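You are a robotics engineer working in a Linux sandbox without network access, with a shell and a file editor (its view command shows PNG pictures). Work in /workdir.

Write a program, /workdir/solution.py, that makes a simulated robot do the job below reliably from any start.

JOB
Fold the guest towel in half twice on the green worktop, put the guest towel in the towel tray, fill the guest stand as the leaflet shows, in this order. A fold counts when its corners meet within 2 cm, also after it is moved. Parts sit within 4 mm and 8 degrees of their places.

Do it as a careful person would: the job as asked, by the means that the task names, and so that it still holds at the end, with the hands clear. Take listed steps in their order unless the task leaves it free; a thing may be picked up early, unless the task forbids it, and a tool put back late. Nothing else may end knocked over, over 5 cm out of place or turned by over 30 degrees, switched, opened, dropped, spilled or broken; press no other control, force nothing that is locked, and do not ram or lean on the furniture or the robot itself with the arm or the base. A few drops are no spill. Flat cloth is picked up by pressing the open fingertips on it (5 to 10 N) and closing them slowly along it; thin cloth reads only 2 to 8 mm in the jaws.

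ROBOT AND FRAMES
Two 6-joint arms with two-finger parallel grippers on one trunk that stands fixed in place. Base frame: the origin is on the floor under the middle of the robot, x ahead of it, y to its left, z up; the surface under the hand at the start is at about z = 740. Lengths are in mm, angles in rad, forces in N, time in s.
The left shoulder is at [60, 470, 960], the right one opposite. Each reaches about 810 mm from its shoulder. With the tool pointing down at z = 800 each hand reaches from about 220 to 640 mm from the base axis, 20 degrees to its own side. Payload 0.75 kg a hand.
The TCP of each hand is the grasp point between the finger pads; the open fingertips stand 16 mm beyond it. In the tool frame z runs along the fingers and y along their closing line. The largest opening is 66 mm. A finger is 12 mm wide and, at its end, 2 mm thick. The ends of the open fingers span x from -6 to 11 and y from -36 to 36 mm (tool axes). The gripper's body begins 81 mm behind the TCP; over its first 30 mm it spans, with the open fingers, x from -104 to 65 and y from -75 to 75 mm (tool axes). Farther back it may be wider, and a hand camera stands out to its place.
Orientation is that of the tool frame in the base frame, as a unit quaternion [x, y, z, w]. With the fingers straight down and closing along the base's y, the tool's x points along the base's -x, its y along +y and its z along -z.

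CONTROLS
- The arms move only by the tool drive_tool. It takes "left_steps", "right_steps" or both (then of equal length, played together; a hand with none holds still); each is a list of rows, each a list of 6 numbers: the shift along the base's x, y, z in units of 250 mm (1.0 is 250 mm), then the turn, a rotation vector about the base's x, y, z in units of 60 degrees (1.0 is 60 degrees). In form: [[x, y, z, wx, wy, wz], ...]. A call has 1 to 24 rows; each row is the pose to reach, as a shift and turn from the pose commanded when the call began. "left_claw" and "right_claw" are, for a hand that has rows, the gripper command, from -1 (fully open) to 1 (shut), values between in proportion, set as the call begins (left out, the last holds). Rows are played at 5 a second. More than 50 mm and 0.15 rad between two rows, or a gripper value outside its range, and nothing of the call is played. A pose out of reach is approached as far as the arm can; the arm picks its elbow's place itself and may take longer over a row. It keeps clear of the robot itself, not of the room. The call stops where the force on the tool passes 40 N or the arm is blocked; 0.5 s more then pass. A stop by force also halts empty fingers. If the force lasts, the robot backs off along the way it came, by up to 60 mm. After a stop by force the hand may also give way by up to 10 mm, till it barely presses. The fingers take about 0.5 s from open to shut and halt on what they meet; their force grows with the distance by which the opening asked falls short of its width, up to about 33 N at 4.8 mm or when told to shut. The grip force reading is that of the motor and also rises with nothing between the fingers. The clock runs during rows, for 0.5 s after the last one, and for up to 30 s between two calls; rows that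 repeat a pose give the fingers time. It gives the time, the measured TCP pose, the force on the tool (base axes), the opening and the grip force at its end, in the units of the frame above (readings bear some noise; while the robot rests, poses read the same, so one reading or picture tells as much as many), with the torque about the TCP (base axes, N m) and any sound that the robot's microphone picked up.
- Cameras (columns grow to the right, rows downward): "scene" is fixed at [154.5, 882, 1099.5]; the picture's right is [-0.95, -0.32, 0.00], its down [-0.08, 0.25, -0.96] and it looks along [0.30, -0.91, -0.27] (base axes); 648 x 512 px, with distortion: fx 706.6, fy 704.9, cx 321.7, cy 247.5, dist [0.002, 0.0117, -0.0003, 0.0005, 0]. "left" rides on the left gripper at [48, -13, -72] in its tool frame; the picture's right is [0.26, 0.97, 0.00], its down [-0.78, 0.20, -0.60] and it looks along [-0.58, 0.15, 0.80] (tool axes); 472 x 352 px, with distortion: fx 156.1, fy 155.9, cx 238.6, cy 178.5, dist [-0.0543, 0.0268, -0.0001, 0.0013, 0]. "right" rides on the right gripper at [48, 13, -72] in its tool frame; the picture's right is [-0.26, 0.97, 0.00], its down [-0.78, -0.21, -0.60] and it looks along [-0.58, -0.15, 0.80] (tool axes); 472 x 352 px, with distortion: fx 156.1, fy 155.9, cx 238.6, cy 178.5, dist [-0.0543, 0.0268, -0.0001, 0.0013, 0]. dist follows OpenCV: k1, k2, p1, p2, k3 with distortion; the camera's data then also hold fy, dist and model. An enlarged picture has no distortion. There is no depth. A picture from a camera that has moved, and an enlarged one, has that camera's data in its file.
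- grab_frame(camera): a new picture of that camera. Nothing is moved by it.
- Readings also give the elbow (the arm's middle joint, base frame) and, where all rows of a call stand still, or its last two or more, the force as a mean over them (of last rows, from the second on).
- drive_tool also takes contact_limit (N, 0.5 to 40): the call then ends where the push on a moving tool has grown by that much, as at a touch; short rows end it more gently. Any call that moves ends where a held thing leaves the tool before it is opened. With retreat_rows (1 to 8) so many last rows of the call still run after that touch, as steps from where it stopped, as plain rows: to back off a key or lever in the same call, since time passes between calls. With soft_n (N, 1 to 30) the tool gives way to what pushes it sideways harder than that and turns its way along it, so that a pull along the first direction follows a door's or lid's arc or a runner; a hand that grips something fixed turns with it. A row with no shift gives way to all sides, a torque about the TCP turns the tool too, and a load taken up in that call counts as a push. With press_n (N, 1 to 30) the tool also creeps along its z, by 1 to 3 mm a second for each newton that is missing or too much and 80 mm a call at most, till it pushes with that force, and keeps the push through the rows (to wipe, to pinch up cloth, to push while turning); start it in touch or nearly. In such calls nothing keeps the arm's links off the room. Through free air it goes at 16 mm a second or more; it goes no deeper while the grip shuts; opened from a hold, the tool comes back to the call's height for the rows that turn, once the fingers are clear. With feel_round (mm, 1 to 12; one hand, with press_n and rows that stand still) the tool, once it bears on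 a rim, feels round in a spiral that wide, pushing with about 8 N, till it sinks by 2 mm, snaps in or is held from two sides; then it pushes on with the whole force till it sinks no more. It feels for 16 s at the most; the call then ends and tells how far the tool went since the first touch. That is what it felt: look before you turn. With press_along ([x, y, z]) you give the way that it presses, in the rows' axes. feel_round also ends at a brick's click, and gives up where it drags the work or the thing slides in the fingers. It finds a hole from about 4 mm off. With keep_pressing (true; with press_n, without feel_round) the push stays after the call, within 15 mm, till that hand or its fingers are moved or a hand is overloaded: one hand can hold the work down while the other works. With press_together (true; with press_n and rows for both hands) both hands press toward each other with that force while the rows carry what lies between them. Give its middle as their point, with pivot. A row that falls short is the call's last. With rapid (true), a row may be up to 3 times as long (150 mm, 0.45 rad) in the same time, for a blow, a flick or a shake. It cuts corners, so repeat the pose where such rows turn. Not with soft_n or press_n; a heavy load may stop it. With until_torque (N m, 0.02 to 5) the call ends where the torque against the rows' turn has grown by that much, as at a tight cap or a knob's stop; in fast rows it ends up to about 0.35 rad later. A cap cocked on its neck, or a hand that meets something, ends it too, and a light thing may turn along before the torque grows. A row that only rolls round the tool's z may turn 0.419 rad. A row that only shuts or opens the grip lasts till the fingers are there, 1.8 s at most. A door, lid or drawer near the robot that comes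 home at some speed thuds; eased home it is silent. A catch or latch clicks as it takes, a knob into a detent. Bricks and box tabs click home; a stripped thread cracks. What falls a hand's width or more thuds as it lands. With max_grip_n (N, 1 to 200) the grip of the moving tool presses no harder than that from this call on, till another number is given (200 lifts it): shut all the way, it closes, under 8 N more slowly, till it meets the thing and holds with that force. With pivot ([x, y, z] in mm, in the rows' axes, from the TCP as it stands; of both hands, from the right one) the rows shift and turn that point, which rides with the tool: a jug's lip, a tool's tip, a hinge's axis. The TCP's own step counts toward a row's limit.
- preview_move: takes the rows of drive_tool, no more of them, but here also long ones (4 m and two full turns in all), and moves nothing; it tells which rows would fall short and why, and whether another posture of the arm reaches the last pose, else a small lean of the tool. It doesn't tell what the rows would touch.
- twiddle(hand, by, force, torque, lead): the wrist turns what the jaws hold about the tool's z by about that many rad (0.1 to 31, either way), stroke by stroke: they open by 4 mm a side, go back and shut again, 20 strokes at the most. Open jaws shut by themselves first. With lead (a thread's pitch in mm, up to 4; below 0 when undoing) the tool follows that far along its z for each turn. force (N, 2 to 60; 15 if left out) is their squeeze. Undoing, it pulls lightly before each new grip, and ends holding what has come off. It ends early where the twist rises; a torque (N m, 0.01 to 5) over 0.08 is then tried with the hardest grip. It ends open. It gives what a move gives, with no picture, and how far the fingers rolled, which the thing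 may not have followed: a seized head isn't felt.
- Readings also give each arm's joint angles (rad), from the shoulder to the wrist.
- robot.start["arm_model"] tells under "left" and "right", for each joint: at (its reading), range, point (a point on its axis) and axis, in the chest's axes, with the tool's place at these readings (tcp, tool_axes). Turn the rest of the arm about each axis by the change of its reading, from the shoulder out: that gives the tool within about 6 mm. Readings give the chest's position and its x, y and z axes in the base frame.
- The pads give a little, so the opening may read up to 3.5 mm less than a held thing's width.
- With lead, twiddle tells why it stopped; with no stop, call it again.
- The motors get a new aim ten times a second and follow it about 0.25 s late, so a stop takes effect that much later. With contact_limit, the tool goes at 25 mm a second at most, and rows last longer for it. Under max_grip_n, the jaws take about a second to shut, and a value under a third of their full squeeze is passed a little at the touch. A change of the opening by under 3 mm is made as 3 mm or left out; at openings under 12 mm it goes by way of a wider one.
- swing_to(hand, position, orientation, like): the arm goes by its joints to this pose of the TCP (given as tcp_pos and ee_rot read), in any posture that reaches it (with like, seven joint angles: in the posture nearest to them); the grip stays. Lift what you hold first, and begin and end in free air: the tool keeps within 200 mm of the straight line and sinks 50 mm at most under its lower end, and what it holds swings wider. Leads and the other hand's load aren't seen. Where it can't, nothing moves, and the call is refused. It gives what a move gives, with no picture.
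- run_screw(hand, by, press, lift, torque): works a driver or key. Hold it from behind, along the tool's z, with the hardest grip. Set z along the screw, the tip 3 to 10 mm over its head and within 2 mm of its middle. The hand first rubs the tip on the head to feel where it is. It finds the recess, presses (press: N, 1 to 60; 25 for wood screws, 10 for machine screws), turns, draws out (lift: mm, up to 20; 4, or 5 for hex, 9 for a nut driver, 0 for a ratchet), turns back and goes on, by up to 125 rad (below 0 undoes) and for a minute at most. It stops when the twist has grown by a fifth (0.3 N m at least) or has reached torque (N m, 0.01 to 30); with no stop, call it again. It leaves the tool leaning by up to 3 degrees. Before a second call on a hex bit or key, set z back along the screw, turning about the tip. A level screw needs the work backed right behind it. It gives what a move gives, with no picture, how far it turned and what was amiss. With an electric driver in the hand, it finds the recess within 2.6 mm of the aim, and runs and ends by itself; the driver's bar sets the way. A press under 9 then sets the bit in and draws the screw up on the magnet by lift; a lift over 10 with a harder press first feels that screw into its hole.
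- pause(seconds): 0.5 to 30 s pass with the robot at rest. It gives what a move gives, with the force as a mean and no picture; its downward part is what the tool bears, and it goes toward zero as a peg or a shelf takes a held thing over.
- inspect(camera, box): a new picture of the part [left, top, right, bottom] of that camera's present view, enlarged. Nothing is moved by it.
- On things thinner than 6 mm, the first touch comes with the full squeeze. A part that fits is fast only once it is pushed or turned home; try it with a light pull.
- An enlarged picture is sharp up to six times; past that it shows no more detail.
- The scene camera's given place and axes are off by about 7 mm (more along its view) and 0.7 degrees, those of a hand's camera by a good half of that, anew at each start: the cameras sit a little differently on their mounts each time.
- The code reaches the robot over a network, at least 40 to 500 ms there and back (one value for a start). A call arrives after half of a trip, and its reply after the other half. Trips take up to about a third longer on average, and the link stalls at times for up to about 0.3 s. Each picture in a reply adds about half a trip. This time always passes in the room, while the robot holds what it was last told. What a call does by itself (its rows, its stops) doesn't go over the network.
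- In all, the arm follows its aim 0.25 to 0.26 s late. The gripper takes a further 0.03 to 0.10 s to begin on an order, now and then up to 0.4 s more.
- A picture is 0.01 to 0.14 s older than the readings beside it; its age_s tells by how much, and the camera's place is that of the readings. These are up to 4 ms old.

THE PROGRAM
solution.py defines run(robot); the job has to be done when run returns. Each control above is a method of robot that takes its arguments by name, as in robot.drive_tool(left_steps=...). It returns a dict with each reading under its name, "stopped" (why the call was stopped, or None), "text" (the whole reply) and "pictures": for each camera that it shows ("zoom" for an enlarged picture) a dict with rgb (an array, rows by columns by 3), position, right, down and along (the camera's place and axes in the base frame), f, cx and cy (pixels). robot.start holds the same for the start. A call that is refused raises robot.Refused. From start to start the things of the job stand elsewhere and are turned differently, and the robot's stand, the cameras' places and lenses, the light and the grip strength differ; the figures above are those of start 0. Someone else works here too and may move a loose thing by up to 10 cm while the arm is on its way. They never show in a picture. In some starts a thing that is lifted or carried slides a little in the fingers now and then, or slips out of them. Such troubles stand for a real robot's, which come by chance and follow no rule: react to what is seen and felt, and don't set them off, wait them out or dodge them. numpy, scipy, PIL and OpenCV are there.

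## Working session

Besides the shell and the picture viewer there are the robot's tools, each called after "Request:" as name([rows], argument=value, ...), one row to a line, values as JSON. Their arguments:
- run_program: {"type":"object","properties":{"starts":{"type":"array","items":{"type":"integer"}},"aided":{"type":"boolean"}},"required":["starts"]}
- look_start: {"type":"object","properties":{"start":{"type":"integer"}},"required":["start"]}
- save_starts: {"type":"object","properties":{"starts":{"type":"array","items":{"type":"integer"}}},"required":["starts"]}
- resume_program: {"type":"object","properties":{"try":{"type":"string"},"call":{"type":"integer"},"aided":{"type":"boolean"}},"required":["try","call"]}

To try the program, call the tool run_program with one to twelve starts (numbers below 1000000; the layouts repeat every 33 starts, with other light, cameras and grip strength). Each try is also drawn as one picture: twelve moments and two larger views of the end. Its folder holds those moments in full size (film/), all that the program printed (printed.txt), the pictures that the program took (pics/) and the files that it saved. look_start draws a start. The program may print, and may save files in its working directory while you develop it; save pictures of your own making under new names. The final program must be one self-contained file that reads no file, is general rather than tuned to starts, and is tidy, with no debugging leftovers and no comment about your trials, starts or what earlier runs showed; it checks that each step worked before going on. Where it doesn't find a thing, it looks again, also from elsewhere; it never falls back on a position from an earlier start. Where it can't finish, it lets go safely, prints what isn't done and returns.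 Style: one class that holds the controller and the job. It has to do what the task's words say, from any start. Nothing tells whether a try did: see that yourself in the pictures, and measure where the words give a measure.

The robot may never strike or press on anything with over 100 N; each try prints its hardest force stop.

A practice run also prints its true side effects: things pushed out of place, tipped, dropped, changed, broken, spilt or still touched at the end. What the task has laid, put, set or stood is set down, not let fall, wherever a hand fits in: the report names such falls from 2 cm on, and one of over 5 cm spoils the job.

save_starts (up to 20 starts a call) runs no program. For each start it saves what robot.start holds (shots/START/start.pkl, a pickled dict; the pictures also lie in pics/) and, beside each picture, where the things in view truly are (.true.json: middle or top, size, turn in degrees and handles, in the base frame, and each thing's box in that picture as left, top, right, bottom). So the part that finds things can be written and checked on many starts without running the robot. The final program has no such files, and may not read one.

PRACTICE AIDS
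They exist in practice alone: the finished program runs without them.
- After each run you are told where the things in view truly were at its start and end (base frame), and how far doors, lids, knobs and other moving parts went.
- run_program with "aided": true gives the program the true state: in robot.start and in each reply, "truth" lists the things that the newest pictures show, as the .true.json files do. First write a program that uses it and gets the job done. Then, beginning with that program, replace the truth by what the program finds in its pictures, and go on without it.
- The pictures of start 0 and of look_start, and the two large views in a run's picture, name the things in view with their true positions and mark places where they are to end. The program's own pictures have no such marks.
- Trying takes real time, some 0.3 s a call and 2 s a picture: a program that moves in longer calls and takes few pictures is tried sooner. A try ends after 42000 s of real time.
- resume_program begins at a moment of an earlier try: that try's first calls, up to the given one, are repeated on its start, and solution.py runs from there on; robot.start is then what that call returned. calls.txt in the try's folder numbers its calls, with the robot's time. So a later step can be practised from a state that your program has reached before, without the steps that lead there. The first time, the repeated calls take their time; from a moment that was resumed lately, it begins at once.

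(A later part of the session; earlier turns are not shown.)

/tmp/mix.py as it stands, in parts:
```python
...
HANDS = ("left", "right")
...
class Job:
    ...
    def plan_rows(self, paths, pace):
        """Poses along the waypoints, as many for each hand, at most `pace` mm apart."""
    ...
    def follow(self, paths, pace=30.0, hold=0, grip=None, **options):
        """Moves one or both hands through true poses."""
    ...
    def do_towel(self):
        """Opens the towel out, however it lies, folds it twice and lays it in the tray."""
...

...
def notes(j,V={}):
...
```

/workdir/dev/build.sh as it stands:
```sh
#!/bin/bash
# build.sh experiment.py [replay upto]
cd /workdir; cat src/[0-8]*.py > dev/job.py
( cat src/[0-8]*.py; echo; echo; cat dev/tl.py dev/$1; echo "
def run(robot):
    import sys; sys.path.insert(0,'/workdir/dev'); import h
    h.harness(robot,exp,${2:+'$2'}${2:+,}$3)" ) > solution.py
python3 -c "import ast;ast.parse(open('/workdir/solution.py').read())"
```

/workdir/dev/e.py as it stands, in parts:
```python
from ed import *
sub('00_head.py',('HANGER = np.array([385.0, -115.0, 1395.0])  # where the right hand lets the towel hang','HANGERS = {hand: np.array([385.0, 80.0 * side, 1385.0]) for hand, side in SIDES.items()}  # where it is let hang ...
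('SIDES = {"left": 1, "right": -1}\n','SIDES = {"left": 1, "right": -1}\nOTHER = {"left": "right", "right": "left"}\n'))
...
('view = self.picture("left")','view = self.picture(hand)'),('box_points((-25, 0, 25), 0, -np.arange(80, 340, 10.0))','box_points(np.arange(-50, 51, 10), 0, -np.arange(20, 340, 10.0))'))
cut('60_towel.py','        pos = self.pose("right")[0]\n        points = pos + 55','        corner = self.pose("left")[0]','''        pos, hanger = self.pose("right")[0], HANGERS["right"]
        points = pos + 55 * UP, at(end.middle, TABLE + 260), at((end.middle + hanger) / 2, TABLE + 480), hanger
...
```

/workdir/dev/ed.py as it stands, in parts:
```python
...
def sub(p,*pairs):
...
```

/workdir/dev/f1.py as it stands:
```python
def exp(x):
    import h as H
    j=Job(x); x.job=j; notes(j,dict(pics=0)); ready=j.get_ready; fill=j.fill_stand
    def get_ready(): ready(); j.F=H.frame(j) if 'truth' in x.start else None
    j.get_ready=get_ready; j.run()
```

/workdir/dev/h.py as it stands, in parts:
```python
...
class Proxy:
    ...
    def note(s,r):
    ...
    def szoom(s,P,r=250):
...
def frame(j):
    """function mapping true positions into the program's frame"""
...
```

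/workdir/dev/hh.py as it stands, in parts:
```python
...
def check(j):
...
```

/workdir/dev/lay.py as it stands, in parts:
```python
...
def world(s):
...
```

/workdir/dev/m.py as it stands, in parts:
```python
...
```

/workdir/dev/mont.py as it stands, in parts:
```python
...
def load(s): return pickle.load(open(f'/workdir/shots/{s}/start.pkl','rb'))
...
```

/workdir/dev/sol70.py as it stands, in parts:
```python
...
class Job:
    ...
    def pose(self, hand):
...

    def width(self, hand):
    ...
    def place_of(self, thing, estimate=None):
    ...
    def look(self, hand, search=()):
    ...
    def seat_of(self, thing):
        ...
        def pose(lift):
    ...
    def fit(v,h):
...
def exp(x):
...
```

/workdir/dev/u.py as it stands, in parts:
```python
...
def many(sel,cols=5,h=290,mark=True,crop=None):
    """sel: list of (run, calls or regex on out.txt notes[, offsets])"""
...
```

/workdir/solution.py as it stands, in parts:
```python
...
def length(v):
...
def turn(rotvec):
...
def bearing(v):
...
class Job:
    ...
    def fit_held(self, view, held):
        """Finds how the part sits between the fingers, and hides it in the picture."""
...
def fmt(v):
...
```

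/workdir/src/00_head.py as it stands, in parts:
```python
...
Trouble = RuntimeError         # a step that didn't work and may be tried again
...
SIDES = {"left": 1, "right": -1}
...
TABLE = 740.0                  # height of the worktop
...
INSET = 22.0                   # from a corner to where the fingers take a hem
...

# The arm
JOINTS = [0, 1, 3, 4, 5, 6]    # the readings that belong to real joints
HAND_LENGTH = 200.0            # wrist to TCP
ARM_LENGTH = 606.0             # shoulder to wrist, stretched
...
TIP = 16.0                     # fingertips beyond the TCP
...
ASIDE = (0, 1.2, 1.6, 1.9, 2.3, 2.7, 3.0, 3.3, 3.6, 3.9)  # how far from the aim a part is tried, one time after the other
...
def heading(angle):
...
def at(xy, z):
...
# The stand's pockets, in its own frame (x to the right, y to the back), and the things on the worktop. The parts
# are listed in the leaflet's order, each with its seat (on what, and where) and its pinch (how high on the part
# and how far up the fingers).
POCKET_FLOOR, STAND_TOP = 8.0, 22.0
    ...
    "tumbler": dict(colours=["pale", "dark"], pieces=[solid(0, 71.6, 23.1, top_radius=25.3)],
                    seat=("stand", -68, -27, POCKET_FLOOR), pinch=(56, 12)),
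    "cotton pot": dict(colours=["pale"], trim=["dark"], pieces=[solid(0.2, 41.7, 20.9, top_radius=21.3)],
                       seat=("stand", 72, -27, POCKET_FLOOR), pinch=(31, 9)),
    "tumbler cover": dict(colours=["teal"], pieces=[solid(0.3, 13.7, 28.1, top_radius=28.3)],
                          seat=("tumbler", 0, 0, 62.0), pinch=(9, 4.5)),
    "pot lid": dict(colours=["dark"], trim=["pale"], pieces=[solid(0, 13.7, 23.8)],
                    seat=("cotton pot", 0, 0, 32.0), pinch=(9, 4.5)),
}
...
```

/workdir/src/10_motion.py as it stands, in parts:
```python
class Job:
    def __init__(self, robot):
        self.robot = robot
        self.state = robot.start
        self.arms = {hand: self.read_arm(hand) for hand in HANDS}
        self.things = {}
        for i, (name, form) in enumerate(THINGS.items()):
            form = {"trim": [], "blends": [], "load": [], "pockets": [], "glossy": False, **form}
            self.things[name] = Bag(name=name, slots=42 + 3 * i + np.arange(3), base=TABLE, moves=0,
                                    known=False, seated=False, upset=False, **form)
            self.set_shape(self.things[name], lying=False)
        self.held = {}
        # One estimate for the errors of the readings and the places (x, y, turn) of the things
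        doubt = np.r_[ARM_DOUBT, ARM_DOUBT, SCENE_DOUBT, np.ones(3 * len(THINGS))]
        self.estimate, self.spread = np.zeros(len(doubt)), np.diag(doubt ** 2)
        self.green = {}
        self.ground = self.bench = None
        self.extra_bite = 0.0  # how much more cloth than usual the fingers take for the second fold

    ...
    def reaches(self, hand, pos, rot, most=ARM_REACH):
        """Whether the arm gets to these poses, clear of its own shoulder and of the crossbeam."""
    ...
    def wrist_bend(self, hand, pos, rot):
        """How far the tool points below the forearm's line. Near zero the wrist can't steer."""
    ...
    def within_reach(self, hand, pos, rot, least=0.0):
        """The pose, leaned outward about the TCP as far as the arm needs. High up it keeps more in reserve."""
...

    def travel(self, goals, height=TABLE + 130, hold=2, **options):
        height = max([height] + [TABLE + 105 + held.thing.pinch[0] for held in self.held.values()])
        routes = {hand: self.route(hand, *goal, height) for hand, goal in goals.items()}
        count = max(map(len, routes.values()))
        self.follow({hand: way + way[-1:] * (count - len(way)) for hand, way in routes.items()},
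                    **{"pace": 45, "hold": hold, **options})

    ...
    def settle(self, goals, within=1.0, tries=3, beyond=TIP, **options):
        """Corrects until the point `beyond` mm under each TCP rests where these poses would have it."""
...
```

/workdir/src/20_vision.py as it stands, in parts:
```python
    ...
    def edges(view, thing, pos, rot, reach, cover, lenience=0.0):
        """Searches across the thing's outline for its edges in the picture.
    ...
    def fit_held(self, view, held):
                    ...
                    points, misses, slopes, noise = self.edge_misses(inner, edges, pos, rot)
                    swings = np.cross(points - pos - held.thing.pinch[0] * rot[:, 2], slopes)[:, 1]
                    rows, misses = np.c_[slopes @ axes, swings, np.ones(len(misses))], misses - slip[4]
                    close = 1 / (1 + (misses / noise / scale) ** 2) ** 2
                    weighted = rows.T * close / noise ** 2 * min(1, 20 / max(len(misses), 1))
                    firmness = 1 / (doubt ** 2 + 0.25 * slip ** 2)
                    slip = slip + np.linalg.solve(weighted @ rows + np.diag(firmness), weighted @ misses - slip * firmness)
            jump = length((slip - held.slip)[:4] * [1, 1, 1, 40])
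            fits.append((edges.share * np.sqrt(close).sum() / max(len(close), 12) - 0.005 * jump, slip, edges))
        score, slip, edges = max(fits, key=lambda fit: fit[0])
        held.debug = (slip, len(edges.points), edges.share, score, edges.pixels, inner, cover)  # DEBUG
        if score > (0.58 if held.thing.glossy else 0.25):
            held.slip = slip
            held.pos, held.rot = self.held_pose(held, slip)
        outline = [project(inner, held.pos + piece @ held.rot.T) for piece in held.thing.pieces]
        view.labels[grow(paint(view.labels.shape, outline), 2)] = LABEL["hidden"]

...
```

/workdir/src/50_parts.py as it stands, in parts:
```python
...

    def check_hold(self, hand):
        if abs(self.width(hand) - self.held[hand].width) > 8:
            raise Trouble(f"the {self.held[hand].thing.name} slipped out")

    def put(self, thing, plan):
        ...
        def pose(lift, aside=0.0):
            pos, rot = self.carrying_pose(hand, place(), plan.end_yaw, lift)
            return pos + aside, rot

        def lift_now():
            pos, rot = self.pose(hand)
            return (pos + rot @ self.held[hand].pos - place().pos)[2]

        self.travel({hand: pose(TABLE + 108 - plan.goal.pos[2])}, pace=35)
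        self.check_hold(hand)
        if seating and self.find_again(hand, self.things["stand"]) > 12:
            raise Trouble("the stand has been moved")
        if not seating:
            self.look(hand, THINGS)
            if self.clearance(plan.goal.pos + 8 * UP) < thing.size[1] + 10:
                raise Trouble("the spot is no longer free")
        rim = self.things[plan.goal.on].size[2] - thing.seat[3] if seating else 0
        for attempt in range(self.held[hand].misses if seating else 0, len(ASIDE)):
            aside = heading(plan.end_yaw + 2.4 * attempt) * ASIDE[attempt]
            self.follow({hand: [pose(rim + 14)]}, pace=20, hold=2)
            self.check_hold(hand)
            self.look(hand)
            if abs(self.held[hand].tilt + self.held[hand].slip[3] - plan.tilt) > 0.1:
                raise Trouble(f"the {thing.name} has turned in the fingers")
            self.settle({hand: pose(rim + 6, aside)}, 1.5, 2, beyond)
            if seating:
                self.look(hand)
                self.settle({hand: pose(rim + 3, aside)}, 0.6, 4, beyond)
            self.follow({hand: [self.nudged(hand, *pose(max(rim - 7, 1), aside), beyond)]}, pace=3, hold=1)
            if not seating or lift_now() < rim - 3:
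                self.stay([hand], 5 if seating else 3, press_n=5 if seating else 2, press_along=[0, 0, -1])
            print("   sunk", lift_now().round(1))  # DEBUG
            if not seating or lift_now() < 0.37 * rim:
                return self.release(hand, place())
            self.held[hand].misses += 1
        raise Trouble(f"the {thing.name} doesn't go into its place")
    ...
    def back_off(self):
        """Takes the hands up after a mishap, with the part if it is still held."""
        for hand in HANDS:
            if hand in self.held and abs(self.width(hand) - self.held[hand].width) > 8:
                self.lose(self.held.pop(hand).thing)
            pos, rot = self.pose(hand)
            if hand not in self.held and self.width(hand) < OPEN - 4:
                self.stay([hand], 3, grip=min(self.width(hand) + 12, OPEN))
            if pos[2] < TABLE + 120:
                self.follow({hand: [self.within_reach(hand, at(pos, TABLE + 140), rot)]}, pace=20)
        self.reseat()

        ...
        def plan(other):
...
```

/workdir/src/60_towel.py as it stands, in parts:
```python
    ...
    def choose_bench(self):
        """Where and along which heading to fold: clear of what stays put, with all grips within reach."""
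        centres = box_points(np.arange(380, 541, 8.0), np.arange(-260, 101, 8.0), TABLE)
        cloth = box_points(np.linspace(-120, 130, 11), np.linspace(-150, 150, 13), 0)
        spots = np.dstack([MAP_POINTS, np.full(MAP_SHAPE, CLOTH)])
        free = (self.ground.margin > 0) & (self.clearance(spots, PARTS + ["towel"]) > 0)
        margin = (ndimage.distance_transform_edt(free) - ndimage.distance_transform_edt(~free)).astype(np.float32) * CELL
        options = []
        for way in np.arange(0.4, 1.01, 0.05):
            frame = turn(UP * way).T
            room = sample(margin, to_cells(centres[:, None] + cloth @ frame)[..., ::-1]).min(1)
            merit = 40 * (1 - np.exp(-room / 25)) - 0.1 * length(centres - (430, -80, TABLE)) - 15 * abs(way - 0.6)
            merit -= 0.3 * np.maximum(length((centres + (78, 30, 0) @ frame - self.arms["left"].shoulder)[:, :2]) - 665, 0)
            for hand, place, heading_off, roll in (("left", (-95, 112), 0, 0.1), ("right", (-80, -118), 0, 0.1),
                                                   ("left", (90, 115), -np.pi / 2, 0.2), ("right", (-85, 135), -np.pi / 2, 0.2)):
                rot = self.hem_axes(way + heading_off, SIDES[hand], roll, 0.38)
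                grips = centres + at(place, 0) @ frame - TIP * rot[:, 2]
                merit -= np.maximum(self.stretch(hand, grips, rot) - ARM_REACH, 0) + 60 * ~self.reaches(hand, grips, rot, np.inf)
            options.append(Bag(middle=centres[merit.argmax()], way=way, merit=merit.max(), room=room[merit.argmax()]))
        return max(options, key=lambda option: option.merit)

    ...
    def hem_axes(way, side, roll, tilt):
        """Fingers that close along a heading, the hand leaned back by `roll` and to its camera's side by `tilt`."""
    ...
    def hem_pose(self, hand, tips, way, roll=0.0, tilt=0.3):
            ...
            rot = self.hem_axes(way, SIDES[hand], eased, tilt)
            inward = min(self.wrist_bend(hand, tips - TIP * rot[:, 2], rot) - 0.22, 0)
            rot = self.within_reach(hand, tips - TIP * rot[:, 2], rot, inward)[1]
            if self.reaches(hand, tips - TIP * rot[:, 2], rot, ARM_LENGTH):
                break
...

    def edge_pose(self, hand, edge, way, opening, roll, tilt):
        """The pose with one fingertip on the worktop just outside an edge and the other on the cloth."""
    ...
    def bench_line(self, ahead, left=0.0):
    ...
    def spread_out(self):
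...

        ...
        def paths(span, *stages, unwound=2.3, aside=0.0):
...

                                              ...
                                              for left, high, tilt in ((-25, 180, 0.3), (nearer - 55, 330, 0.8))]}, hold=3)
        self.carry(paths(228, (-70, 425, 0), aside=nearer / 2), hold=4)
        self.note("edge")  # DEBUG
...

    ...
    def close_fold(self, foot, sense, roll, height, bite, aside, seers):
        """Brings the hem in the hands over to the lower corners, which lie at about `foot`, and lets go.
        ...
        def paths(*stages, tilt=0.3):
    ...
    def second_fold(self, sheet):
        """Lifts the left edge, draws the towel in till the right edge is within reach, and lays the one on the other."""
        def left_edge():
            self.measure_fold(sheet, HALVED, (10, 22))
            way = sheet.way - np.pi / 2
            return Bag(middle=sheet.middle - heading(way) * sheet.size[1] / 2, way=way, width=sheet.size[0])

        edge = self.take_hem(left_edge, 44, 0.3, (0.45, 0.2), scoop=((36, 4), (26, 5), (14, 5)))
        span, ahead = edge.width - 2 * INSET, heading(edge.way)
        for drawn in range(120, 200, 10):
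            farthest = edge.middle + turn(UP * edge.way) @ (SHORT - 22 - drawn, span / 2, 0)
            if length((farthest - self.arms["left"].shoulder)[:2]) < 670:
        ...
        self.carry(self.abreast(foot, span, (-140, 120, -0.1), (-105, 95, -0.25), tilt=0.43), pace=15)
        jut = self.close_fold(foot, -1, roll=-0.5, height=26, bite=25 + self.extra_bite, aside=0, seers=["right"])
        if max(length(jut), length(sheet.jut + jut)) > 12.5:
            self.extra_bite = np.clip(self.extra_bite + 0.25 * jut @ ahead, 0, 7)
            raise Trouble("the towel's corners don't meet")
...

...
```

```bash
cd /workdir/dev; cat hf.py | head -40; cat > ih.py <<'E'
"""ih.py sol run: replays, stores every in-hand fit with the truth"""
import sys,importlib.util,io,contextlib,h,numpy as np,pickle,copy
sol,run=sys.argv[1:3]
sp=importlib.util.spec_from_file_location('sol',sol); S=importlib.util.module_from_spec(sp); sp.loader.exec_module(S)
x=h.Proxy(None,run); look=S.Job.look; fit=S.Job.fit_held; out=[]; ids=[]
def g(j,view,held):
    if not any(held is k for k in ids): ids.append(held)
    d={k:v for k,v in vars(held).items() if k!='debug'}
    out.append(dict(call=len(x.log),n=len(ids),held=copy.deepcopy(d),view={k:copy.deepcopy(v.astype(np.float16) if k=='mix' else v) for k,v in vars(view).items() if k!='tone'},width=j.width(view.camera)))
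    fit(j,view,held)
def f(j,hand,search=()):
    v=look(j,hand,search)
    if hand in j.held:
        H=j.held[hand]; t=H.thing; T=lambda n:copy.deepcopy(x.truths.get(h.NAME.get(n,n)))
        out[-1].update(slip=H.slip.copy(),score=H.debug[3],pose=j.pose(hand),hp=(H.pos,H.rot),seat=j.seat_of(t).pos,sup=j.place_of(j.things[t.seat[0]])[0],T=T(t.name),TS=T(t.seat[0]),seen=t.seat[0] in v.seen,stand=j.place_of(j.things['stand']),Tst=T('stand'))
    return v
S.Job.look=f; S.Job.fit_held=g
with contextlib.redirect_stdout(io.StringIO()):
    try: S.exp(x)
    except h.EndOfLog: pass
print(run,len(x.log),'of',len(x.old),len(out)); pickle.dump(out,open('/workdir/dev/snaps/ih_%s.pkl'%run,'wb'))
E
df -h /workdir | tail -1; time (printf '%s\n' 70_148 70_160 70_150 70_151 | OMP_NUM_THREADS=1 xargs -P2 -n1 python3 ih.py sol70.py)
```

```text
import ov,h,pickle,numpy as np,collections,sys
N=ov.load('/workdir/solution.py'); j=N.Job(h.Proxy(None,'26_14')); R=collections.defaultdict(list); P=collections.defaultdict(list)
for run,n,first,d,rep,state,cam,mount,green in pickle.load(open('held.pkl','rb')):
    j.state=state; j.arms[cam].mount=mount; j.green=green; v=j.develop(cam,h.unstrip(rep)['pictures'][cam]); lab=v.labels.copy()
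    hd=N.Bag(thing=j.things[d['name']],tilt=d['tilt'],pinch=d['pinch'],yaw=np.pi/2,slip=np.zeros(5)); hd.pos,hd.rot=p0,r0=j.held_pose(hd,hd.slip)
    j.fit_held(v,hd); inner=hd.debug[5]; k=d['name'].split()[-1]
    if np.abs(hd.slip[3])>.12: print(run,n,k,hd.slip,hd.debug[3])
    if first: P[k].append(np.r_[hd.slip*[1,1,1,57,1],hd.debug[3]*10])
    if k!='lid': inner.labels=lab
    e=j.edges(inner,hd.thing,p0,r0,4,hd.debug[6],.6); m=j.edge_misses(inner,e,p0,r0)[1]; z=e.points[:,2]; H=hd.thing.size[2]
    if first: R[k].append([np.median(m[s]) if s.any() else np.nan for s in(z<1.5,(z>3)&(z<H-3),z>H-1.5)])
for k in R: print(k,'bottom/side/top',np.nanmean(R[k],0),np.nanstd(R[k],0),len(R[k]),'slip',np.mean(P[k],0),np.std(P[k],0))
/dev/vda        252G   14G   68G  17% /
70_160 625 of 625 68
70_148 642 of 642 57
70_151 495 of 495 39
70_150 987 of 987 107
real	2m10.686s
user	3m50.809s
sys	0m1.118s
```

```bash
cd /workdir/dev; cat > ih2.py <<'E'
import pickle,sys,numpy as np,ov
S=ov.load('/workdir/solution.py'); name=sys.argv[1]
for run in sys.argv[2:]:
    for r in pickle.load(open('snaps/ih_%s.pkl'%run,'rb')):
        t=r['held']['thing']
        if name not in t.name or 'pose' not in r: continue
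        pos,rot=r['pose']; R=rot@r['hp'][1]; foot=pos+rot@r['hp'][0]; c=foot+R[:,2]*t.size[2]/2
        if S.length((foot-r['seat'])[:2])>15 or (foot-r['seat'])[2]>19: continue
        F=S.turn(S.UP*(S.bearing(rot[:,1])-np.pi/2)); est=(c-r['seat'])@F; tr=(np.array(r['T']['centre'])-r['TS']['centre'])@F
        print(run,r['call'],r['view']['camera'][0],'est',S.fmt(est),'true',S.fmt(tr),'err',S.fmt((tr-est)[:2]),'seen',r['seen'],S.fmt(((r['sup']-r['seat'])@F)[:2]),'tilt',r['T'].get('tilt'),'slip',S.fmt(r['slip']*[1,1,1,57,1]),'%.2f'%r['score'])
print(r['T'])
E
python3 ih2.py lid 70_148 70_160 70_150 70_151 | cut -c1-200 | awk 'NR%2==1'; grep -A12 'PLAN.*lid' ../runs/070_start1{48,60}/out.txt | grep sunk | awk '{printf $NF" "}'
```

```text
70_148 555 l est [3.9,0.5,23] true [0.5,-0.87,34] err [-3.4,-1.4] seen True [0,0] tilt 0 slip [-0.24,0.39,0.94,-0.12,0.06] 0.78
70_148 572 l est [0.57,0.3,24] true [-3.6,0.27,35] err [-4.2,-0.02] seen True [0,0] tilt 1 slip [-0.25,0.32,1.2,-0.25,0.09] 0.85
70_148 581 l est [-1.8,-0.71,24] true [-4.3,-2.5,35] err [-2.6,-1.8] seen True [0,0] tilt 0 slip [-0.13,0.48,1.4,-0.18,0.04] 0.81
70_148 590 l est [-2.0,-0.3,23] true [-5.3,-0.74,34] err [-3.4,-0.44] seen False [0,0] tilt 1 slip [-0.3,0.23,1.5,-0.46,0.13] 0.79
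70_148 598 l est [-3.1,-0.31,22] true [-6.7,-0.34,34] err [-3.6,-0.02] seen True [0,0] tilt 1 slip [-0.41,0.19,1.1,-0.41,0.15] 0.82
70_148 607 l est [-5.7,-0.29,21] true [-7.6,-0.84,33] err [-1.9,-0.55] seen True [0,0] tilt 1 slip [-0.31,0.35,1.3,0.03,0.09] 0.78
70_148 617 l est [-3.5,-0.75,23] true [-5.3,-0.74,34] err [-1.9,0.01] seen True [0,0] tilt 1 slip [-0.15,0.19,1.8,-0.2,0.09] 0.83
70_148 626 l est [-3.0,0.55,24] true [-5.8,0.15,35] err [-2.8,-0.4] seen True [0,0] tilt 0 slip [-0.16,0.48,1.6,-0.06,0.05] 0.81
70_160 509 l est [2.4,-1.6,22] true [-0.16,-1.4,33] err [-2.5,0.21] seen False [0,0] tilt 1 slip [0.06,-0.09,-0.69,0.19,-0.04] 0.75
70_160 519 l est [-3.8,0.63,24] true [-3.6,-0.3,34] err [0.25,-0.93] seen False [0,0] tilt 1 slip [-0.01,-0.32,-0.58,-0.26,0.02] 0.78
70_160 527 l est [0.27,-0.23,24] true [-2.2,-0.43,35] err [-2.5,-0.2] seen True [0,0] tilt 0 slip [-0.16,-0.19,-0.68,-0.36,0.05] 0.78
70_160 537 l est [1.1,1.6,22] true [0.17,1.4,32] err [-0.92,-0.16] seen True [0,0] tilt 3 slip [0.01,-0.12,-3.2,-1.1,-0.05] 0.66
70_160 543 l est [-3.9,-0.73,23] true [-5.2,-1.5,34] err [-1.3,-0.79] seen True [0,0] tilt 0 slip [0.3,-0.26,-3.7,0.25,-0.17] 0.75
70_160 551 l est [-0.82,-0.5,24] true [1.2,-1.6,34] err [2.1,-1.1] seen False [0,0] tilt 2 slip [0.32,-0.21,-2.3,-2.5,-0.13] 0.67
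70_160 559 l est [-0.37,2.0,25] true [-1.9,2.4,35] err [-1.5,0.37] seen True [0,0] tilt 3 slip [0.18,-0.08,-2.5,4.5,-0.16] 0.63
70_160 567 l est [-0.72,-3.7,24] true [-1.9,-4.1,35] err [-1.2,-0.34] seen True [0,0] tilt 2 slip [0.19,0.04,-3.0,3.6,-0.19] 0.62
70_160 576 l est [-0.84,1.6,25] true [0.79,0.62,36] err [1.6,-0.93] seen False [0,0] tilt 3 slip [-0.32,0.17,-3.0,-0.35,0] 0.49
70_160 584 l est [-1.3,1.2,25] true [-3.4,1.1,36] err [-2.1,-0.03] seen False [0,0] tilt 5 slip [0.09,0.01,-2.7,4.9,-0.14] 0.60
70_150 783 r est [-0.21,0.28,24] true [-3.5,0.98,35] err [-3.3,0.69] seen True [0,0] tilt 1 slip [-0.08,-0.5,-3.6,1.9,-0.18] 0.78
70_150 792 r est [-0.67,1,23] true [-2.0,2.3,34] err [-1.3,1.3] seen True [0,0] tilt 1 slip [0.06,-0.45,-3.4,1.4,-0.24] 0.78
70_150 802 r est [-0.82,-1.8,23] true [-2.9,-1.2,34] err [-2.1,0.59] seen True [0,0] tilt 2 slip [-0.35,-0.42,-3.3,-0.01,-0.03] 0.78
70_150 811 r est [1,1.6,23] true [-0.52,2.2,33] err [-1.5,0.57] seen True [0,0] tilt 1 slip [-0.18,-0.29,-3.2,0.57,-0.1] 0.79
70_150 826 r est [1.7,-1.9,22] true [-0.11,-1.4,33] err [-1.8,0.5] seen True [0,0] tilt 2 slip [-0.25,-0.6,-3.7,0.74,-0.1] 0.71
70_150 843 r est [-1.5,-0.28,23] true [-2.8,0.21,34] err [-1.3,0.49] seen True [0,0] tilt 1 slip [-0.24,-0.46,-3.2,0.98,-0.1] 0.82
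70_150 853 r est [-4.7,-3.2,21] true [-5.9,-2.4,32] err [-1.2,0.82] seen True [0,0] tilt 2 slip [-0.17,-0.35,-2.8,1.8,-0.12] 0.90
70_150 868 r est [-2.9,1.3,23] true [-5.5,1.9,33] err [-2.6,0.54] seen True [0,0] tilt 1 slip [-0.13,-0.31,-2.9,5.4,-0.12] 0.85
70_150 909 l est [1.1,0.75,25] true [-2.1,0.63,37] err [-3.3,-0.12] seen False [0,0] tilt 1 slip [-0.43,-0.47,-0.09,-0.17,0.19] 0.84
70_150 928 l est [-5.2,0.43,23] true [-6.4,0.47,35] err [-1.2,0.05] seen False [0,0] tilt 0 slip [-0.57,-0.54,-0.28,-1,0.29] 0.79
70_150 938 l est [-1.8,0.24,22] true [-4.3,1.3,34] err [-2.5,1] seen True [0,0] tilt 0 slip [-0.36,-0.49,0.27,-1.1,0.23] 0.77
70_150 948 l est [1.7,-1.2,25] true [-1.4,-1.5,37] err [-3.1,-0.3] seen False [0,0] tilt 1 slip [-0.59,-0.35,0.06,-1.3,0.28] 0.77
70_150 964 l est [-2.8,0.89,24] true [-4.3,1.3,36] err [-1.5,0.38] seen True [0,0] tilt 0 slip [-0.56,-0.22,0.24,-0.82,0.28] 0.78
70_150 973 l est [2.4,2.1,24] true [-0.04,1.4,36] err [-2.4,-0.73] seen False [0,0] tilt 1 slip [-0.69,-0.37,-0.07,-1.3,0.31] 0.65
{'name': 'pot lid', 'centre': [497.0, 95.0, 804.0], 'size': [49.0, 49.0, 14.0], 'yaw': -171.0, 'tilt': 1, 'foot_top_z': [796.0, 811.0]}
0.5 9.2 9.5 9.9 9.7 9.3 9.7 9.3 9.2 -0.7 -0.3 -0.1 0.2 9.5 7.2 12.8 10.7 9.0 10.1 11.3 9.5 10.0 11.5 0.6 0.3 
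```

```bash
cd /workdir/dev; time (printf '%s\n' 'sol70.py 70_141' 'sol70.py 70_154' 'sol69.py 69_100' 'sol69.py 69_105' 'sol69.py 69_109' 'sol69.py 69_118' 'sol69.py 69_131' 'sol69.py 69_117' | OMP_NUM_THREADS=1 xargs -P2 -L1 python3 ih.py); cat > ih3.py <<'E'
import pickle,sys,glob,numpy as np,ov,collections
S=ov.load('/workdir/solution.py'); D=collections.defaultdict(lambda:collections.defaultdict(list))
for f in sorted(glob.glob('snaps/ih_%s*.pkl'%sys.argv[1])):
    for r in pickle.load(open(f,'rb')):
        t=r['held']['thing']
        if 'pose' not in r: continue
        pos,rot=r['pose']; R=rot@r['hp'][1]; foot=pos+rot@r['hp'][0]; c=foot+R[:,2]*t.size[2]/2
        if S.length((foot-r['seat'])[:2])>15 or (foot-r['seat'])[2]>32: continue
        F=S.turn(S.UP*(S.bearing(rot[:,1])-np.pi/2)); est=(c-r['sup'])@F; tr=(np.array(r['T']['centre'])-r['TS']['centre'])@F
        e2=(np.array(r['T']['centre'])-r['Tst']['centre']-c+r['stand'][0])@F
        D[t.name.split()[-1]][f,r['n']].append(np.r_[(tr-est)[:2],e2[:2],r['T']['centre'][2]-c[2]])
for k,v in D.items():
    A=np.array([np.mean(x,0) for x in v.values()]); print(k,len(A),A.mean(0).round(1),A.std(0).round(1), S.fmt(A[:,0]) if k in('lid','cover') else '')
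E
python3 ih3.py ''
```

```text
70_154 649 of 649 43
70_141 822 of 822 37
69_100 508 of 508 43
69_105 723 of 723 37
69_109 668 of 668 76
69_118 503 of 503 41
69_131 1042 of 1042 49
69_117 1523 of 1523 49
miniature 48 [-0.1  0.  -0.1  0.  -0.2] [0.6 0.5 0.6 0.5 0.5] 
soap 12 [ 0.6  0.2  0.6  0.2 -0.7] [0.7 0.5 0.7 0.5 0.3] 
tumbler 12 [-0.8  0.2 -0.8  0.2  0.2] [0.4 0.6 0.4 0.6 0.6] 
pot 14 [-0.6 -0.  -0.6 -0.  -0.1] [1.  0.4 1.  0.4 2. ] 
cover 12 [-1.5 -0.2  1.   0.5 -0.7] [1.  0.4 0.4 0.4 0.5] [-1.6,-2.5,-1.6,0.17,-1.8,-3.2,-1.9,-2.2,0.18,-1.3,-1.1,-0.64]
lid 15 [-1.7 -0.4 -0.2 -0.3 -0.3] [0.8 0.5 0.5 0.3 0.5] [-1.6,-2.5,-0.96,-2.4,-1.3,-1.9,-1.2,-1.9,-2.8,-1.4,-2.6,-2.9,-0.06,-0.91,-1.3]
real	5m4.211s
user	9m4.265s
sys	0m2.885s
```

```bash
cd /workdir/dev; cat > ih4.py <<'E'
"""refits all stored in-hand views with the present solution and tells the bad ones"""
import pickle,sys,glob,numpy as np,ov,h,collections,copy
S=ov.load('/workdir/solution.py'); j=S.Job(h.Proxy(None,'29_14')); E=collections.defaultdict(list)
for f in sorted(glob.glob('snaps/ih_*.pkl')):
    n=0; o=[]
    for r in pickle.load(open(f,'rb')):
        t=r['held']['thing']
        if 'pose' not in r or not any(k in t.name.split()[-1] for k in sys.argv[1:]): continue
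        if r['n']!=n: H=S.Bag(**r['held']); n=r['n']
        v=S.Bag(**r['view']); v.mix=v.mix.astype(np.float32); j.width=lambda _:r['width']; b=H.slip.copy(); j.fit_held(v,H)
        pos,rot=r['pose']; R=rot@H.rot; c=pos+rot@H.pos+R[:,2]*t.size[2]/2
        tt=r['T'].get('tilt',0); tt=abs(tt-90) if t.name in('cotton pot','tumbler') and tt>30 else abs(tt); et=np.degrees(np.arccos(R[2,2])); dz=r['T']['centre'][2]-c[2]
        E[t.name.split()[-1]].append((et-tt,dz))
        if abs(et-tt)>5 or abs(H.slip[3]-b[3])>.08: o.append('  %s %d %s est%d true%d dz%.0f slip%s sc%.2f'%(f[9:-4],r['call'],t.name[-4:],et,tt,dz,S.fmt(H.slip[:4]*[1,1,1,57]),H.debug[3]))
    if o: print('\n'.join(o[:9]))
for k,v in E.items(): print(k,len(v),np.sqrt(np.mean(np.square(v),0)).round(2),(np.abs(v)[:,0]>5).sum())
E
time python3 ih4.py pot tumbler lid cover soap
```

```text
  69_131 1023  lid est0 true14 dz-5 slip[1.1,0.97,2.0,0.24] sc0.52
  69_131 1026  lid est0 true2 dz-0 slip[0.05,-0.5,-1.5,-12] sc0.80
  70_141 805  lid est12 true13 dz-1 slip[0.11,-0.21,0.7,-13] sc0.50
  70_150 648  pot est14 true2 dz3 slip[-0.29,0.07,-3.7,-14] sc0.36
  70_150 651  pot est17 true14 dz-1 slip[3.5,-0.41,0.23,2.2] sc0.49
  70_150 663  pot est8 true3 dz-7 slip[0.09,0.18,6.3,9.1] sc0.40
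  70_150 665  pot est22 true18 dz-2 slip[3.3,-0.47,0.95,3.8] sc0.44
  70_150 698  pot est6 true1 dz3 slip[-0.25,-0.47,-3.4,-7.3] sc0.30
  70_150 701  pot est8 true3 dz4 slip[-0.37,-0.31,-4.0,-12] sc0.35
  70_150 705  pot est22 true26 dz19 slip[-0.68,-0.01,-7.6,-44] sc0.61
  70_150 707  pot est3 true52 dz19 slip[-0.3,0.7,-7.9,-44] sc0.43
  70_150 710  pot est0 true47 dz18 slip[-0.58,1.8,-7.1,-42] sc0.40
  70_160 557  lid est8 true9 dz-1 slip[0.3,-0.11,-2.5,4.6] sc0.61
tumbler 54 [0.7  1.02] 0
cover 66 [0.61 0.87] 0
soap 74 [0.5  0.88] 0
pot 65 [10.31  5.  ] 7
lid 167 [1.4  0.84] 1
real	0m14.283s
user	0m14.319s
sys	0m0.154s
```

```bash
cd /workdir/dev; cat > x1.py <<'E'
def exp(x):
    import h as H
    j=Job(x); x.job=j; notes(j,dict(pics=0)); ready=j.get_ready; note=j.note
    def get_ready(): ready(); j.F=H.frame(j) if 'truth' in x.start else None
    def carry(paths,**o):
        rows=j.plan_rows(paths,20)
        for k in range(0,10,2):
            x.szoom(j.pose('left')[0],330); x.grab_frame(camera='left'); x.grab_frame(camera='right')
            try: j.follow({h:r[k:k+2] for h,r in rows.items()},pace=24)
            finally: print(len(x.log),[(j.state[h+'_tcp_pos'],j.state[h+'_contact_force']) for h in HANDS])
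        raise KeyError
    def n2(tag,*a,**k):
        note(tag,*a,**k)
        if tag=='edge': j.carry=carry
    j.note=n2; j.get_ready=get_ready
    try: j.get_ready(); j.do_towel()
    except (KeyError,Trouble) as e: print(e)
E
./build.sh x1.py 70_148 172; sed -n 1,200p h.py | grep -n "def \|class " 
```

```text
4:def strip(r):
7:def unstrip(r):
10:class EndOfLog(BaseException): pass
11:def rundir(n):
14:class Proxy:
15:    def __init__(s,robot,replay=None,upto=None):
22:    def note(s,r):
24:    def __getattr__(s,name):
25:        def f(**k):
39:    def save(s): pickle.dump((strip(s.start),s.log),open('log.pkl','wb'))
40:    def tag(s): return '[%d t%.0f r%.0f]'%(len(s.log),s.state['clock'],time.time()-s.t0)
41:    def corners(s): return np.array(s.truths['guest towel']['own_corners'])
42:    def tw(s,tag=''):
45:    def szoom(s,P,r=250):
49:def harness(robot,fn,replay=None,upto=None):
58:def frame(j):
```

Request:
resume_program(try="070_start148", call=172, aided=true)

```text
start 148: the program ran to its end; ended at 305 s after 8 calls; force stops 1, the hardest at 40 N; side effects: guest towel is still touched; picture: runs/071_start148/film.png
truly, at the start (base frame, mm): guest towel middle [438.0, -134.0, 763.0], its own corners [[367.0, -145.0, 743.0], [453.0, -197.0, 743.0], [588.0, -155.0, 743.0], [362.0, -130.0, 798.0]], 24% lying open; green worktop top [596.0, -40.0, 740.0], turned -85.0 degrees; cotton pot middle [272.0, 243.0, 761.0], turned 170.0 degrees; guest tumbler middle [397.0, 102.0, 776.0], turned -1.0 degrees; wrapped guest soap middle [470.0, 88.0, 754.0], turned 9.0 degrees; blue miniature middle [424.0, 459.0, 777.0], turned -171.0 degrees; yellow miniature middle [419.0, 510.0, 777.0], turned -125.0 degrees; red miniature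 middle [356.0, 329.0, 777.0], turned 113.0 degrees; purple miniature middle [587.0, 69.0, 777.0], turned -65.0 degrees; pot lid middle [381.0, 173.0, 747.0], turned 91.0 degrees; tumbler cover middle [326.0, -32.0, 747.0], turned 53.0 degrees; guest stand middle [506.0, 299.0, 751.0], turned -85.0 degrees; leaflet middle [747.0, 164.0, 873.0], turned -91.0 degrees
truly, at the end (base frame, mm): guest towel middle [303.0, -80.0, 962.0], its own corners [[228.0, 1.0, 1143.0], [332.0, -204.0, 1138.0], [402.0, -186.0, 772.0], [260.0, 40.0, 786.0]], 15% lying open; green worktop top [596.0, -40.0, 740.0], turned -85.0 degrees; towel tray top [528.0, -316.0, 744.0], turned -61.0 degrees; cotton pot middle [272.0, 243.0, 761.0], turned 170.0 degrees; guest tumbler middle [362.0, 409.0, 776.0], turned 36.0 degrees; wrapped guest soap middle [557.0, 473.0, 754.0], turned 94.0 degrees; blue miniature middle [424.0, 459.0, 777.0], turned -171.0 degrees; yellow miniature middle [419.0, 510.0, 777.0], turned -125.0 degrees; red miniature middle [356.0, 329.0, 777.0], turned 113.0 degrees; purple miniature middle [362.0, 251.0, 777.0], turned -30.0 degrees; pot lid middle [316.0, 169.0, 747.0], turned 4.0 degrees; tumbler cover middle [314.0, 489.0, 747.0], turned 62.0 degrees
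```

```bash
cd /workdir/dev; tail -8 ../runs/071*/out.txt | cut -c1-250; python3 -c "
from u import *
many([('71_148',[173,174,175,181,182,183])],3,400)"
```

```text
167 t269 pressed [[0.2,-0.5,1.3]]
169 t272 pinched  l0.9{0:[14,1,-11]} r4.1{1:[16,2,11]}
172 t282 edge  C[[-172,136,439],[-176,-101,424],[-140,-109,54],[-171,145,84]]
176 [([221.9, 8.9, 1142.7], [-0.1, 0.1, -13.1]), ([315.9, -197.7, 1161.8], [5.8, 31.7, 9.6])]
  STOP 180 row 2 (left hand): the force on the tool passed its limit at 40 
180 [([234.2, 12.6, 1133.8], [-3.3, 7.8, -11.4]), ([326.3, -186.1, 1152.6], [11.1, 16.2, 7.9])]
stopped in row 2 (left hand): the force on the tool passed its limit at 40 N (the readings are from after the stop); the commanded pose is now the measured one
[180 t305 r115] endTraceback (most recent call last):
  File "<string>", line 3, in <module>
    many([('71_148',[173,174,175,181,182,183])],3,400)
    ~~~~^^^^^^^^^^^^^^^^^^^^^^^^^^^^^^^^^^^^^^^^^^^^^^
  File "/workdir/dev/u.py", line 74, in many
    rep=unstrip(log[i-1][2])
                ~~~^^^^^
IndexError: list index out of range
```

View /workdir/view/a.png

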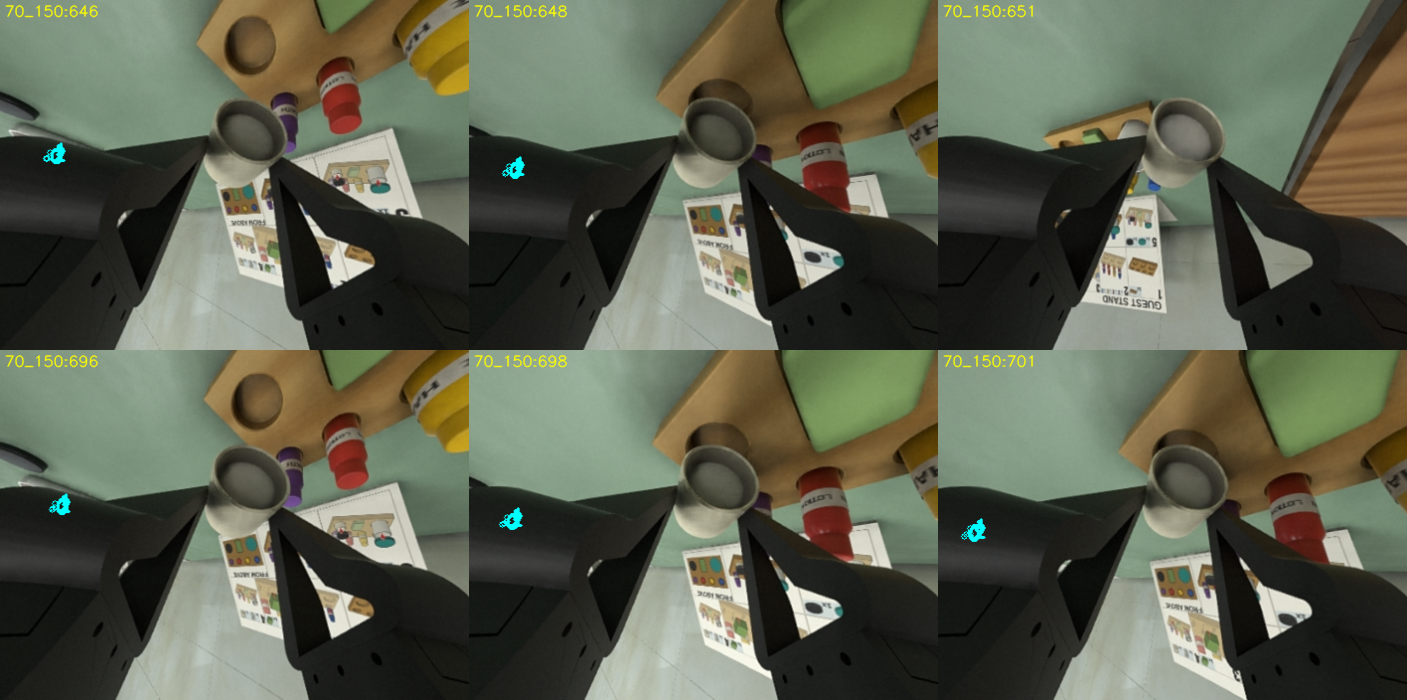

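```bash
cd /workdir/dev; python3 -c "
from u import *
many([('71_148',[177,178,179])],3,450)"
```

```text
(no output)
```

View /workdir/view/a.png

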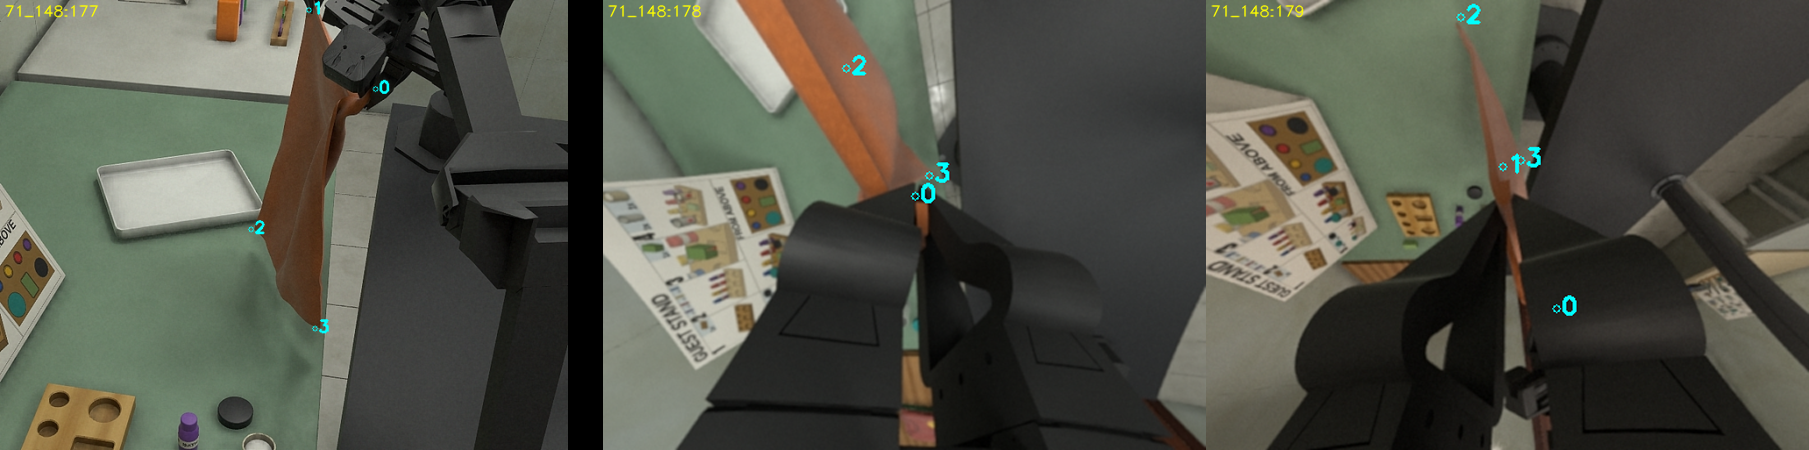

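```bash
cd /workdir; cp -r src src70; cd dev; cat > _e.py <<'E'
from ed import *
s=open('/workdir/src/60_towel.py').read(); open('/workdir/src/60_towel.py','w').write(s.replace('paths(228,','paths(222,'))
sub('60_towel.py',
("""            for hand, place, heading_off, roll in (("left", (-95, 112), 0, 0.1), ("right", (-80, -118), 0, 0.1),
                                                   ("left", (90, 115), -np.pi / 2, 0.2), ("right", (-85, 135), -np.pi / 2, 0.2)):
                rot = self.hem_axes(way + heading_off, SIDES[hand], roll, 0.38)
""","""            for hand, place, across, roll, tilt in BENCH_GRIPS:
                rot = self.hem_axes(way - across * np.pi / 2, SIDES[hand], roll, tilt)
"""),
("""        jut = self.close_fold(foot, -1, roll=-0.5, height=26, bite=25 + self.extra_bite, aside=0, seers=["right"])
""","""        jut = self.close_fold(foot, -1, roll=-0.5, height=26, bite=bite, aside=0, seers=["right"])
"""),
("""        span, ahead = edge.width - 2 * INSET, heading(edge.way)
""","""        span, ahead = edge.width - 2 * INSET, heading(edge.way)
        bite = np.interp(self.width("right"), (5.3, 6.5, 8.2, 9.5), (24, 33, 33, 27)) + self.extra_bite
"""),
("""and lays the one on the other.\"\"\"
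""","""and lays the one on the other.

        How thick the cloth reads in the right hand tells how much of it the fingers have taken.
        \"\"\"
"""),
("0.25 * jut @ ahead, 0, 7)","0.12 * jut @ ahead, 0, 5)"))
sub('00_head.py',
("""
# The arm
""","""BENCH_GRIPS = [  # grips that the folds need: hand, place from the towel's middle, whether crosswise, roll and tilt
    ("left", (-95, 112), False, 0.1, 0.38), ("right", (-80, -118), False, 0.1, 0.38), ("left", (90, 115), True, 0.2, 0.38),
    ("right", (-75, 135), True, 0.2, 0.3), ("right", (-60, 142), True, 0.3, 0.2),
]

# The arm
"""),
("""# are listed in the leaflet's order, each with its seat (on what, and where) and its pinch (how high on the part
# and how far up the fingers).""","""# are listed in the leaflet's order, each with its seat (on what, and where), its pinch (how high on the part
# and how far up the fingers) and its lead (how far to aim beyond a seat of which only the near rim shows)."""),
("pinch=(56, 12))","pinch=(56, 12), lead=0.6)"),("pinch=(31, 9))","pinch=(31, 9), lead=0.5)"),
("62.0), pinch=(9, 4.5))","62.0), pinch=(9, 4.5), lead=1.3)"),("32.0), pinch=(9, 4.5))","32.0), pinch=(9, 4.5), lead=1.7)"))
sub('10_motion.py',('"glossy": False, **form','"glossy": False, "lead": 0.0, **form'))
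sub('20_vision.py',
("- 0.005 * jump, slip, edges))\n        score, slip, edges = max","- 0.005 * jump, slip, jump))\n        score, slip, jump = max"),
("(slip, len(edges.points), edges.share, score, edges.pixels, inner, cover)","(slip, 0, 0, score)"),
("else 0.25):","else min(0.25 + 0.025 * jump, 0.42)):"))
sub('50_parts.py',
("""    def check_hold(self, hand):
        if abs(self.width(hand) - self.held[hand].width) > 8:
            raise Trouble(f"the {self.held[hand].thing.name} slipped out")
""","""    def check_hold(self, plan):
        held = self.held[plan.hand]
        if abs(self.width(plan.hand) - held.width) > 8:
            raise Trouble(f"the {held.thing.name} slipped out")
        if abs(held.tilt + held.slip[3] - plan.tilt) > 0.1:
            raise Trouble(f"the {held.thing.name} has turned in the fingers")
"""),
("""pace=35)
        self.check_hold(hand)
""","""pace=35)
        self.check_hold(plan)
"""),
("""            aside = heading(plan.end_yaw + 2.4 * attempt) * ASIDE[attempt]
            self.follow({hand: [pose(rim + 14)]}, pace=20, hold=2)
            self.check_hold(hand)
            self.look(hand)
            if abs(self.held[hand].tilt + self.held[hand].slip[3] - plan.tilt) > 0.1:
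                raise Trouble(f"the {thing.name} has turned in the fingers")
            self.settle({hand: pose(rim + 6, aside)}, 1.5, 2, beyond)
            if seating:
                self.look(hand)
""","""            aside = heading(plan.end_yaw) * thing.lead + heading(plan.end_yaw + 2.4 * attempt) * ASIDE[attempt]
            self.check_hold(plan)
            self.follow({hand: [pose(rim + 14)]}, pace=20, hold=2)
            self.look(hand)
            self.check_hold(plan)
            self.settle({hand: pose(rim + 6, aside)}, 1.5, 2, beyond)
            if seating:
                self.look(hand)
                self.check_hold(plan)
"""),
("""                self.follow({hand: [self.within_reach(hand, at(pos, TABLE + 140), rot)]}, pace=20)
""","""                self.follow({hand: [self.steerable(hand, at(pos, TABLE + 140), rot)]}, pace=20)
"""))
sub('10_motion.py',("""    def travel(self""","""    def steerable(self, hand, pos, rot):
        \"\"\"The pose, leaned inward till the wrist can steer or outward till the arm reaches.\"\"\"
        return self.within_reach(hand, pos, rot, min(self.wrist_bend(hand, pos, rot) - 0.22, 0))

    def travel(self"""))
sub('60_towel.py',("""            inward = min(self.wrist_bend(hand, tips - TIP * rot[:, 2], rot) - 0.22, 0)
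            rot = self.within_reach(hand, tips - TIP * rot[:, 2], rot, inward)[1]
""","""            rot = self.steerable(hand, tips - TIP * rot[:, 2], rot)[1]
"""))
E
python3 _e.py; ./build.sh f1.py; python3 ih4.py pot lid cover tumbler soap; cat > bn.py <<'E'
import lay,hh,numpy as np
S=lay.S
for s in range(33):
    j=lay.world(s); j.bench=b=j.choose_bench(); e=j.bench_line(-59,152); r=j.edge_pose('right',e.middle,b.way-np.pi/2,44,.3,.2)[1]
    print(s,S.fmt(b.middle[:2]),'%.2f m%d r%d roll%.2f gap%d'%(b.way,b.merit,b.room,abs(r[2,1]),min(hh.check(j))),end=' | ' if s%2==0 else '\n')
E
python3 bn.py
```

```text
  69_131 1023  lid est0 true14 dz-5 slip[1.1,0.97,2.0,0.24] sc0.52
  69_131 1026  lid est0 true2 dz-0 slip[0.05,-0.5,-1.5,-12] sc0.80
  70_141 805  lid est12 true13 dz-1 slip[0.11,-0.21,0.7,-13] sc0.50
  70_160 557  lid est8 true9 dz-1 slip[0.3,-0.11,-2.5,4.6] sc0.61
tumbler 54 [0.7  1.02] 0
cover 66 [0.61 0.87] 0
soap 74 [0.5  0.88] 0
pot 65 [1.31 3.09] 0
lid 167 [1.4  0.84] 1
0 [428,-164] 0.65 m9 r30 roll0.30 gap26 | 1 [452,-124] 0.85 m12 r18 roll0.30 gap26
2 [500,-52] 0.60 m28 r61 roll0.30 gap26 | 3 [428,-116] 0.60 m30 r46 roll0.30 gap26
4 [468,-76] 0.55 m29 r48 roll0.30 gap26 | 5 [428,-116] 0.60 m31 r54 roll0.30 gap26
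6 [412,-92] 0.40 m22 r30 roll0.30 gap26 | 7 [460,-92] 0.60 m27 r38 roll0.30 gap26
8 [468,-76] 0.60 m31 r54 roll0.30 gap26 | 9 [444,-28] 0.60 m18 r24 roll0.30 gap24
10 [500,-92] 0.90 m9 r20 roll0.30 gap26 | 11 [444,-124] 0.85 m23 r39 roll0.30 gap26
12 [476,-76] 0.60 m28 r44 roll0.30 gap26 | 13 [500,-52] 0.60 m26 r50 roll0.30 gap26
14 [484,-44] 0.60 m25 r40 roll0.30 gap26 | 15 [428,-68] 0.55 m33 r57 roll0.30 gap26
16 [428,-44] 0.55 m21 r26 roll0.30 gap25 | 17 [468,-84] 0.60 m27 r38 roll0.30 gap26
18 [428,-156] 0.65 m-40 r-12 roll0.30 gap26 | 19 [428,-140] 0.65 m14 r24 roll0.30 gap26
20 [460,-84] 0.55 m24 r30 roll0.30 gap26 | 21 [484,-100] 0.85 m16 r28 roll0.30 gap26
22 [484,-20] 0.85 m15 r29 roll0.30 gap26 | 23 [468,-84] 0.60 m33 r68 roll0.30 gap26
24 [476,-76] 0.65 m27 r44 roll0.30 gap26 | 25 [468,-76] 0.60 m33 r70 roll0.30 gap26
26 [500,-52] 0.60 m29 r64 roll0.30 gap26 | 27 [444,-76] 0.55 m31 r46 roll0.30 gap26
28 [460,-116] 0.85 m17 r26 roll0.30 gap26 | 29 [452,-92] 0.60 m26 r32 roll0.30 gap26
30 [428,-76] 0.40 m25 r32 roll0.30 gap26 | 31 [468,-44] 0.60 m31 r64 roll0.30 gap26
32 [484,-84] 0.75 m19 r28 roll0.30 gap26 | 
```

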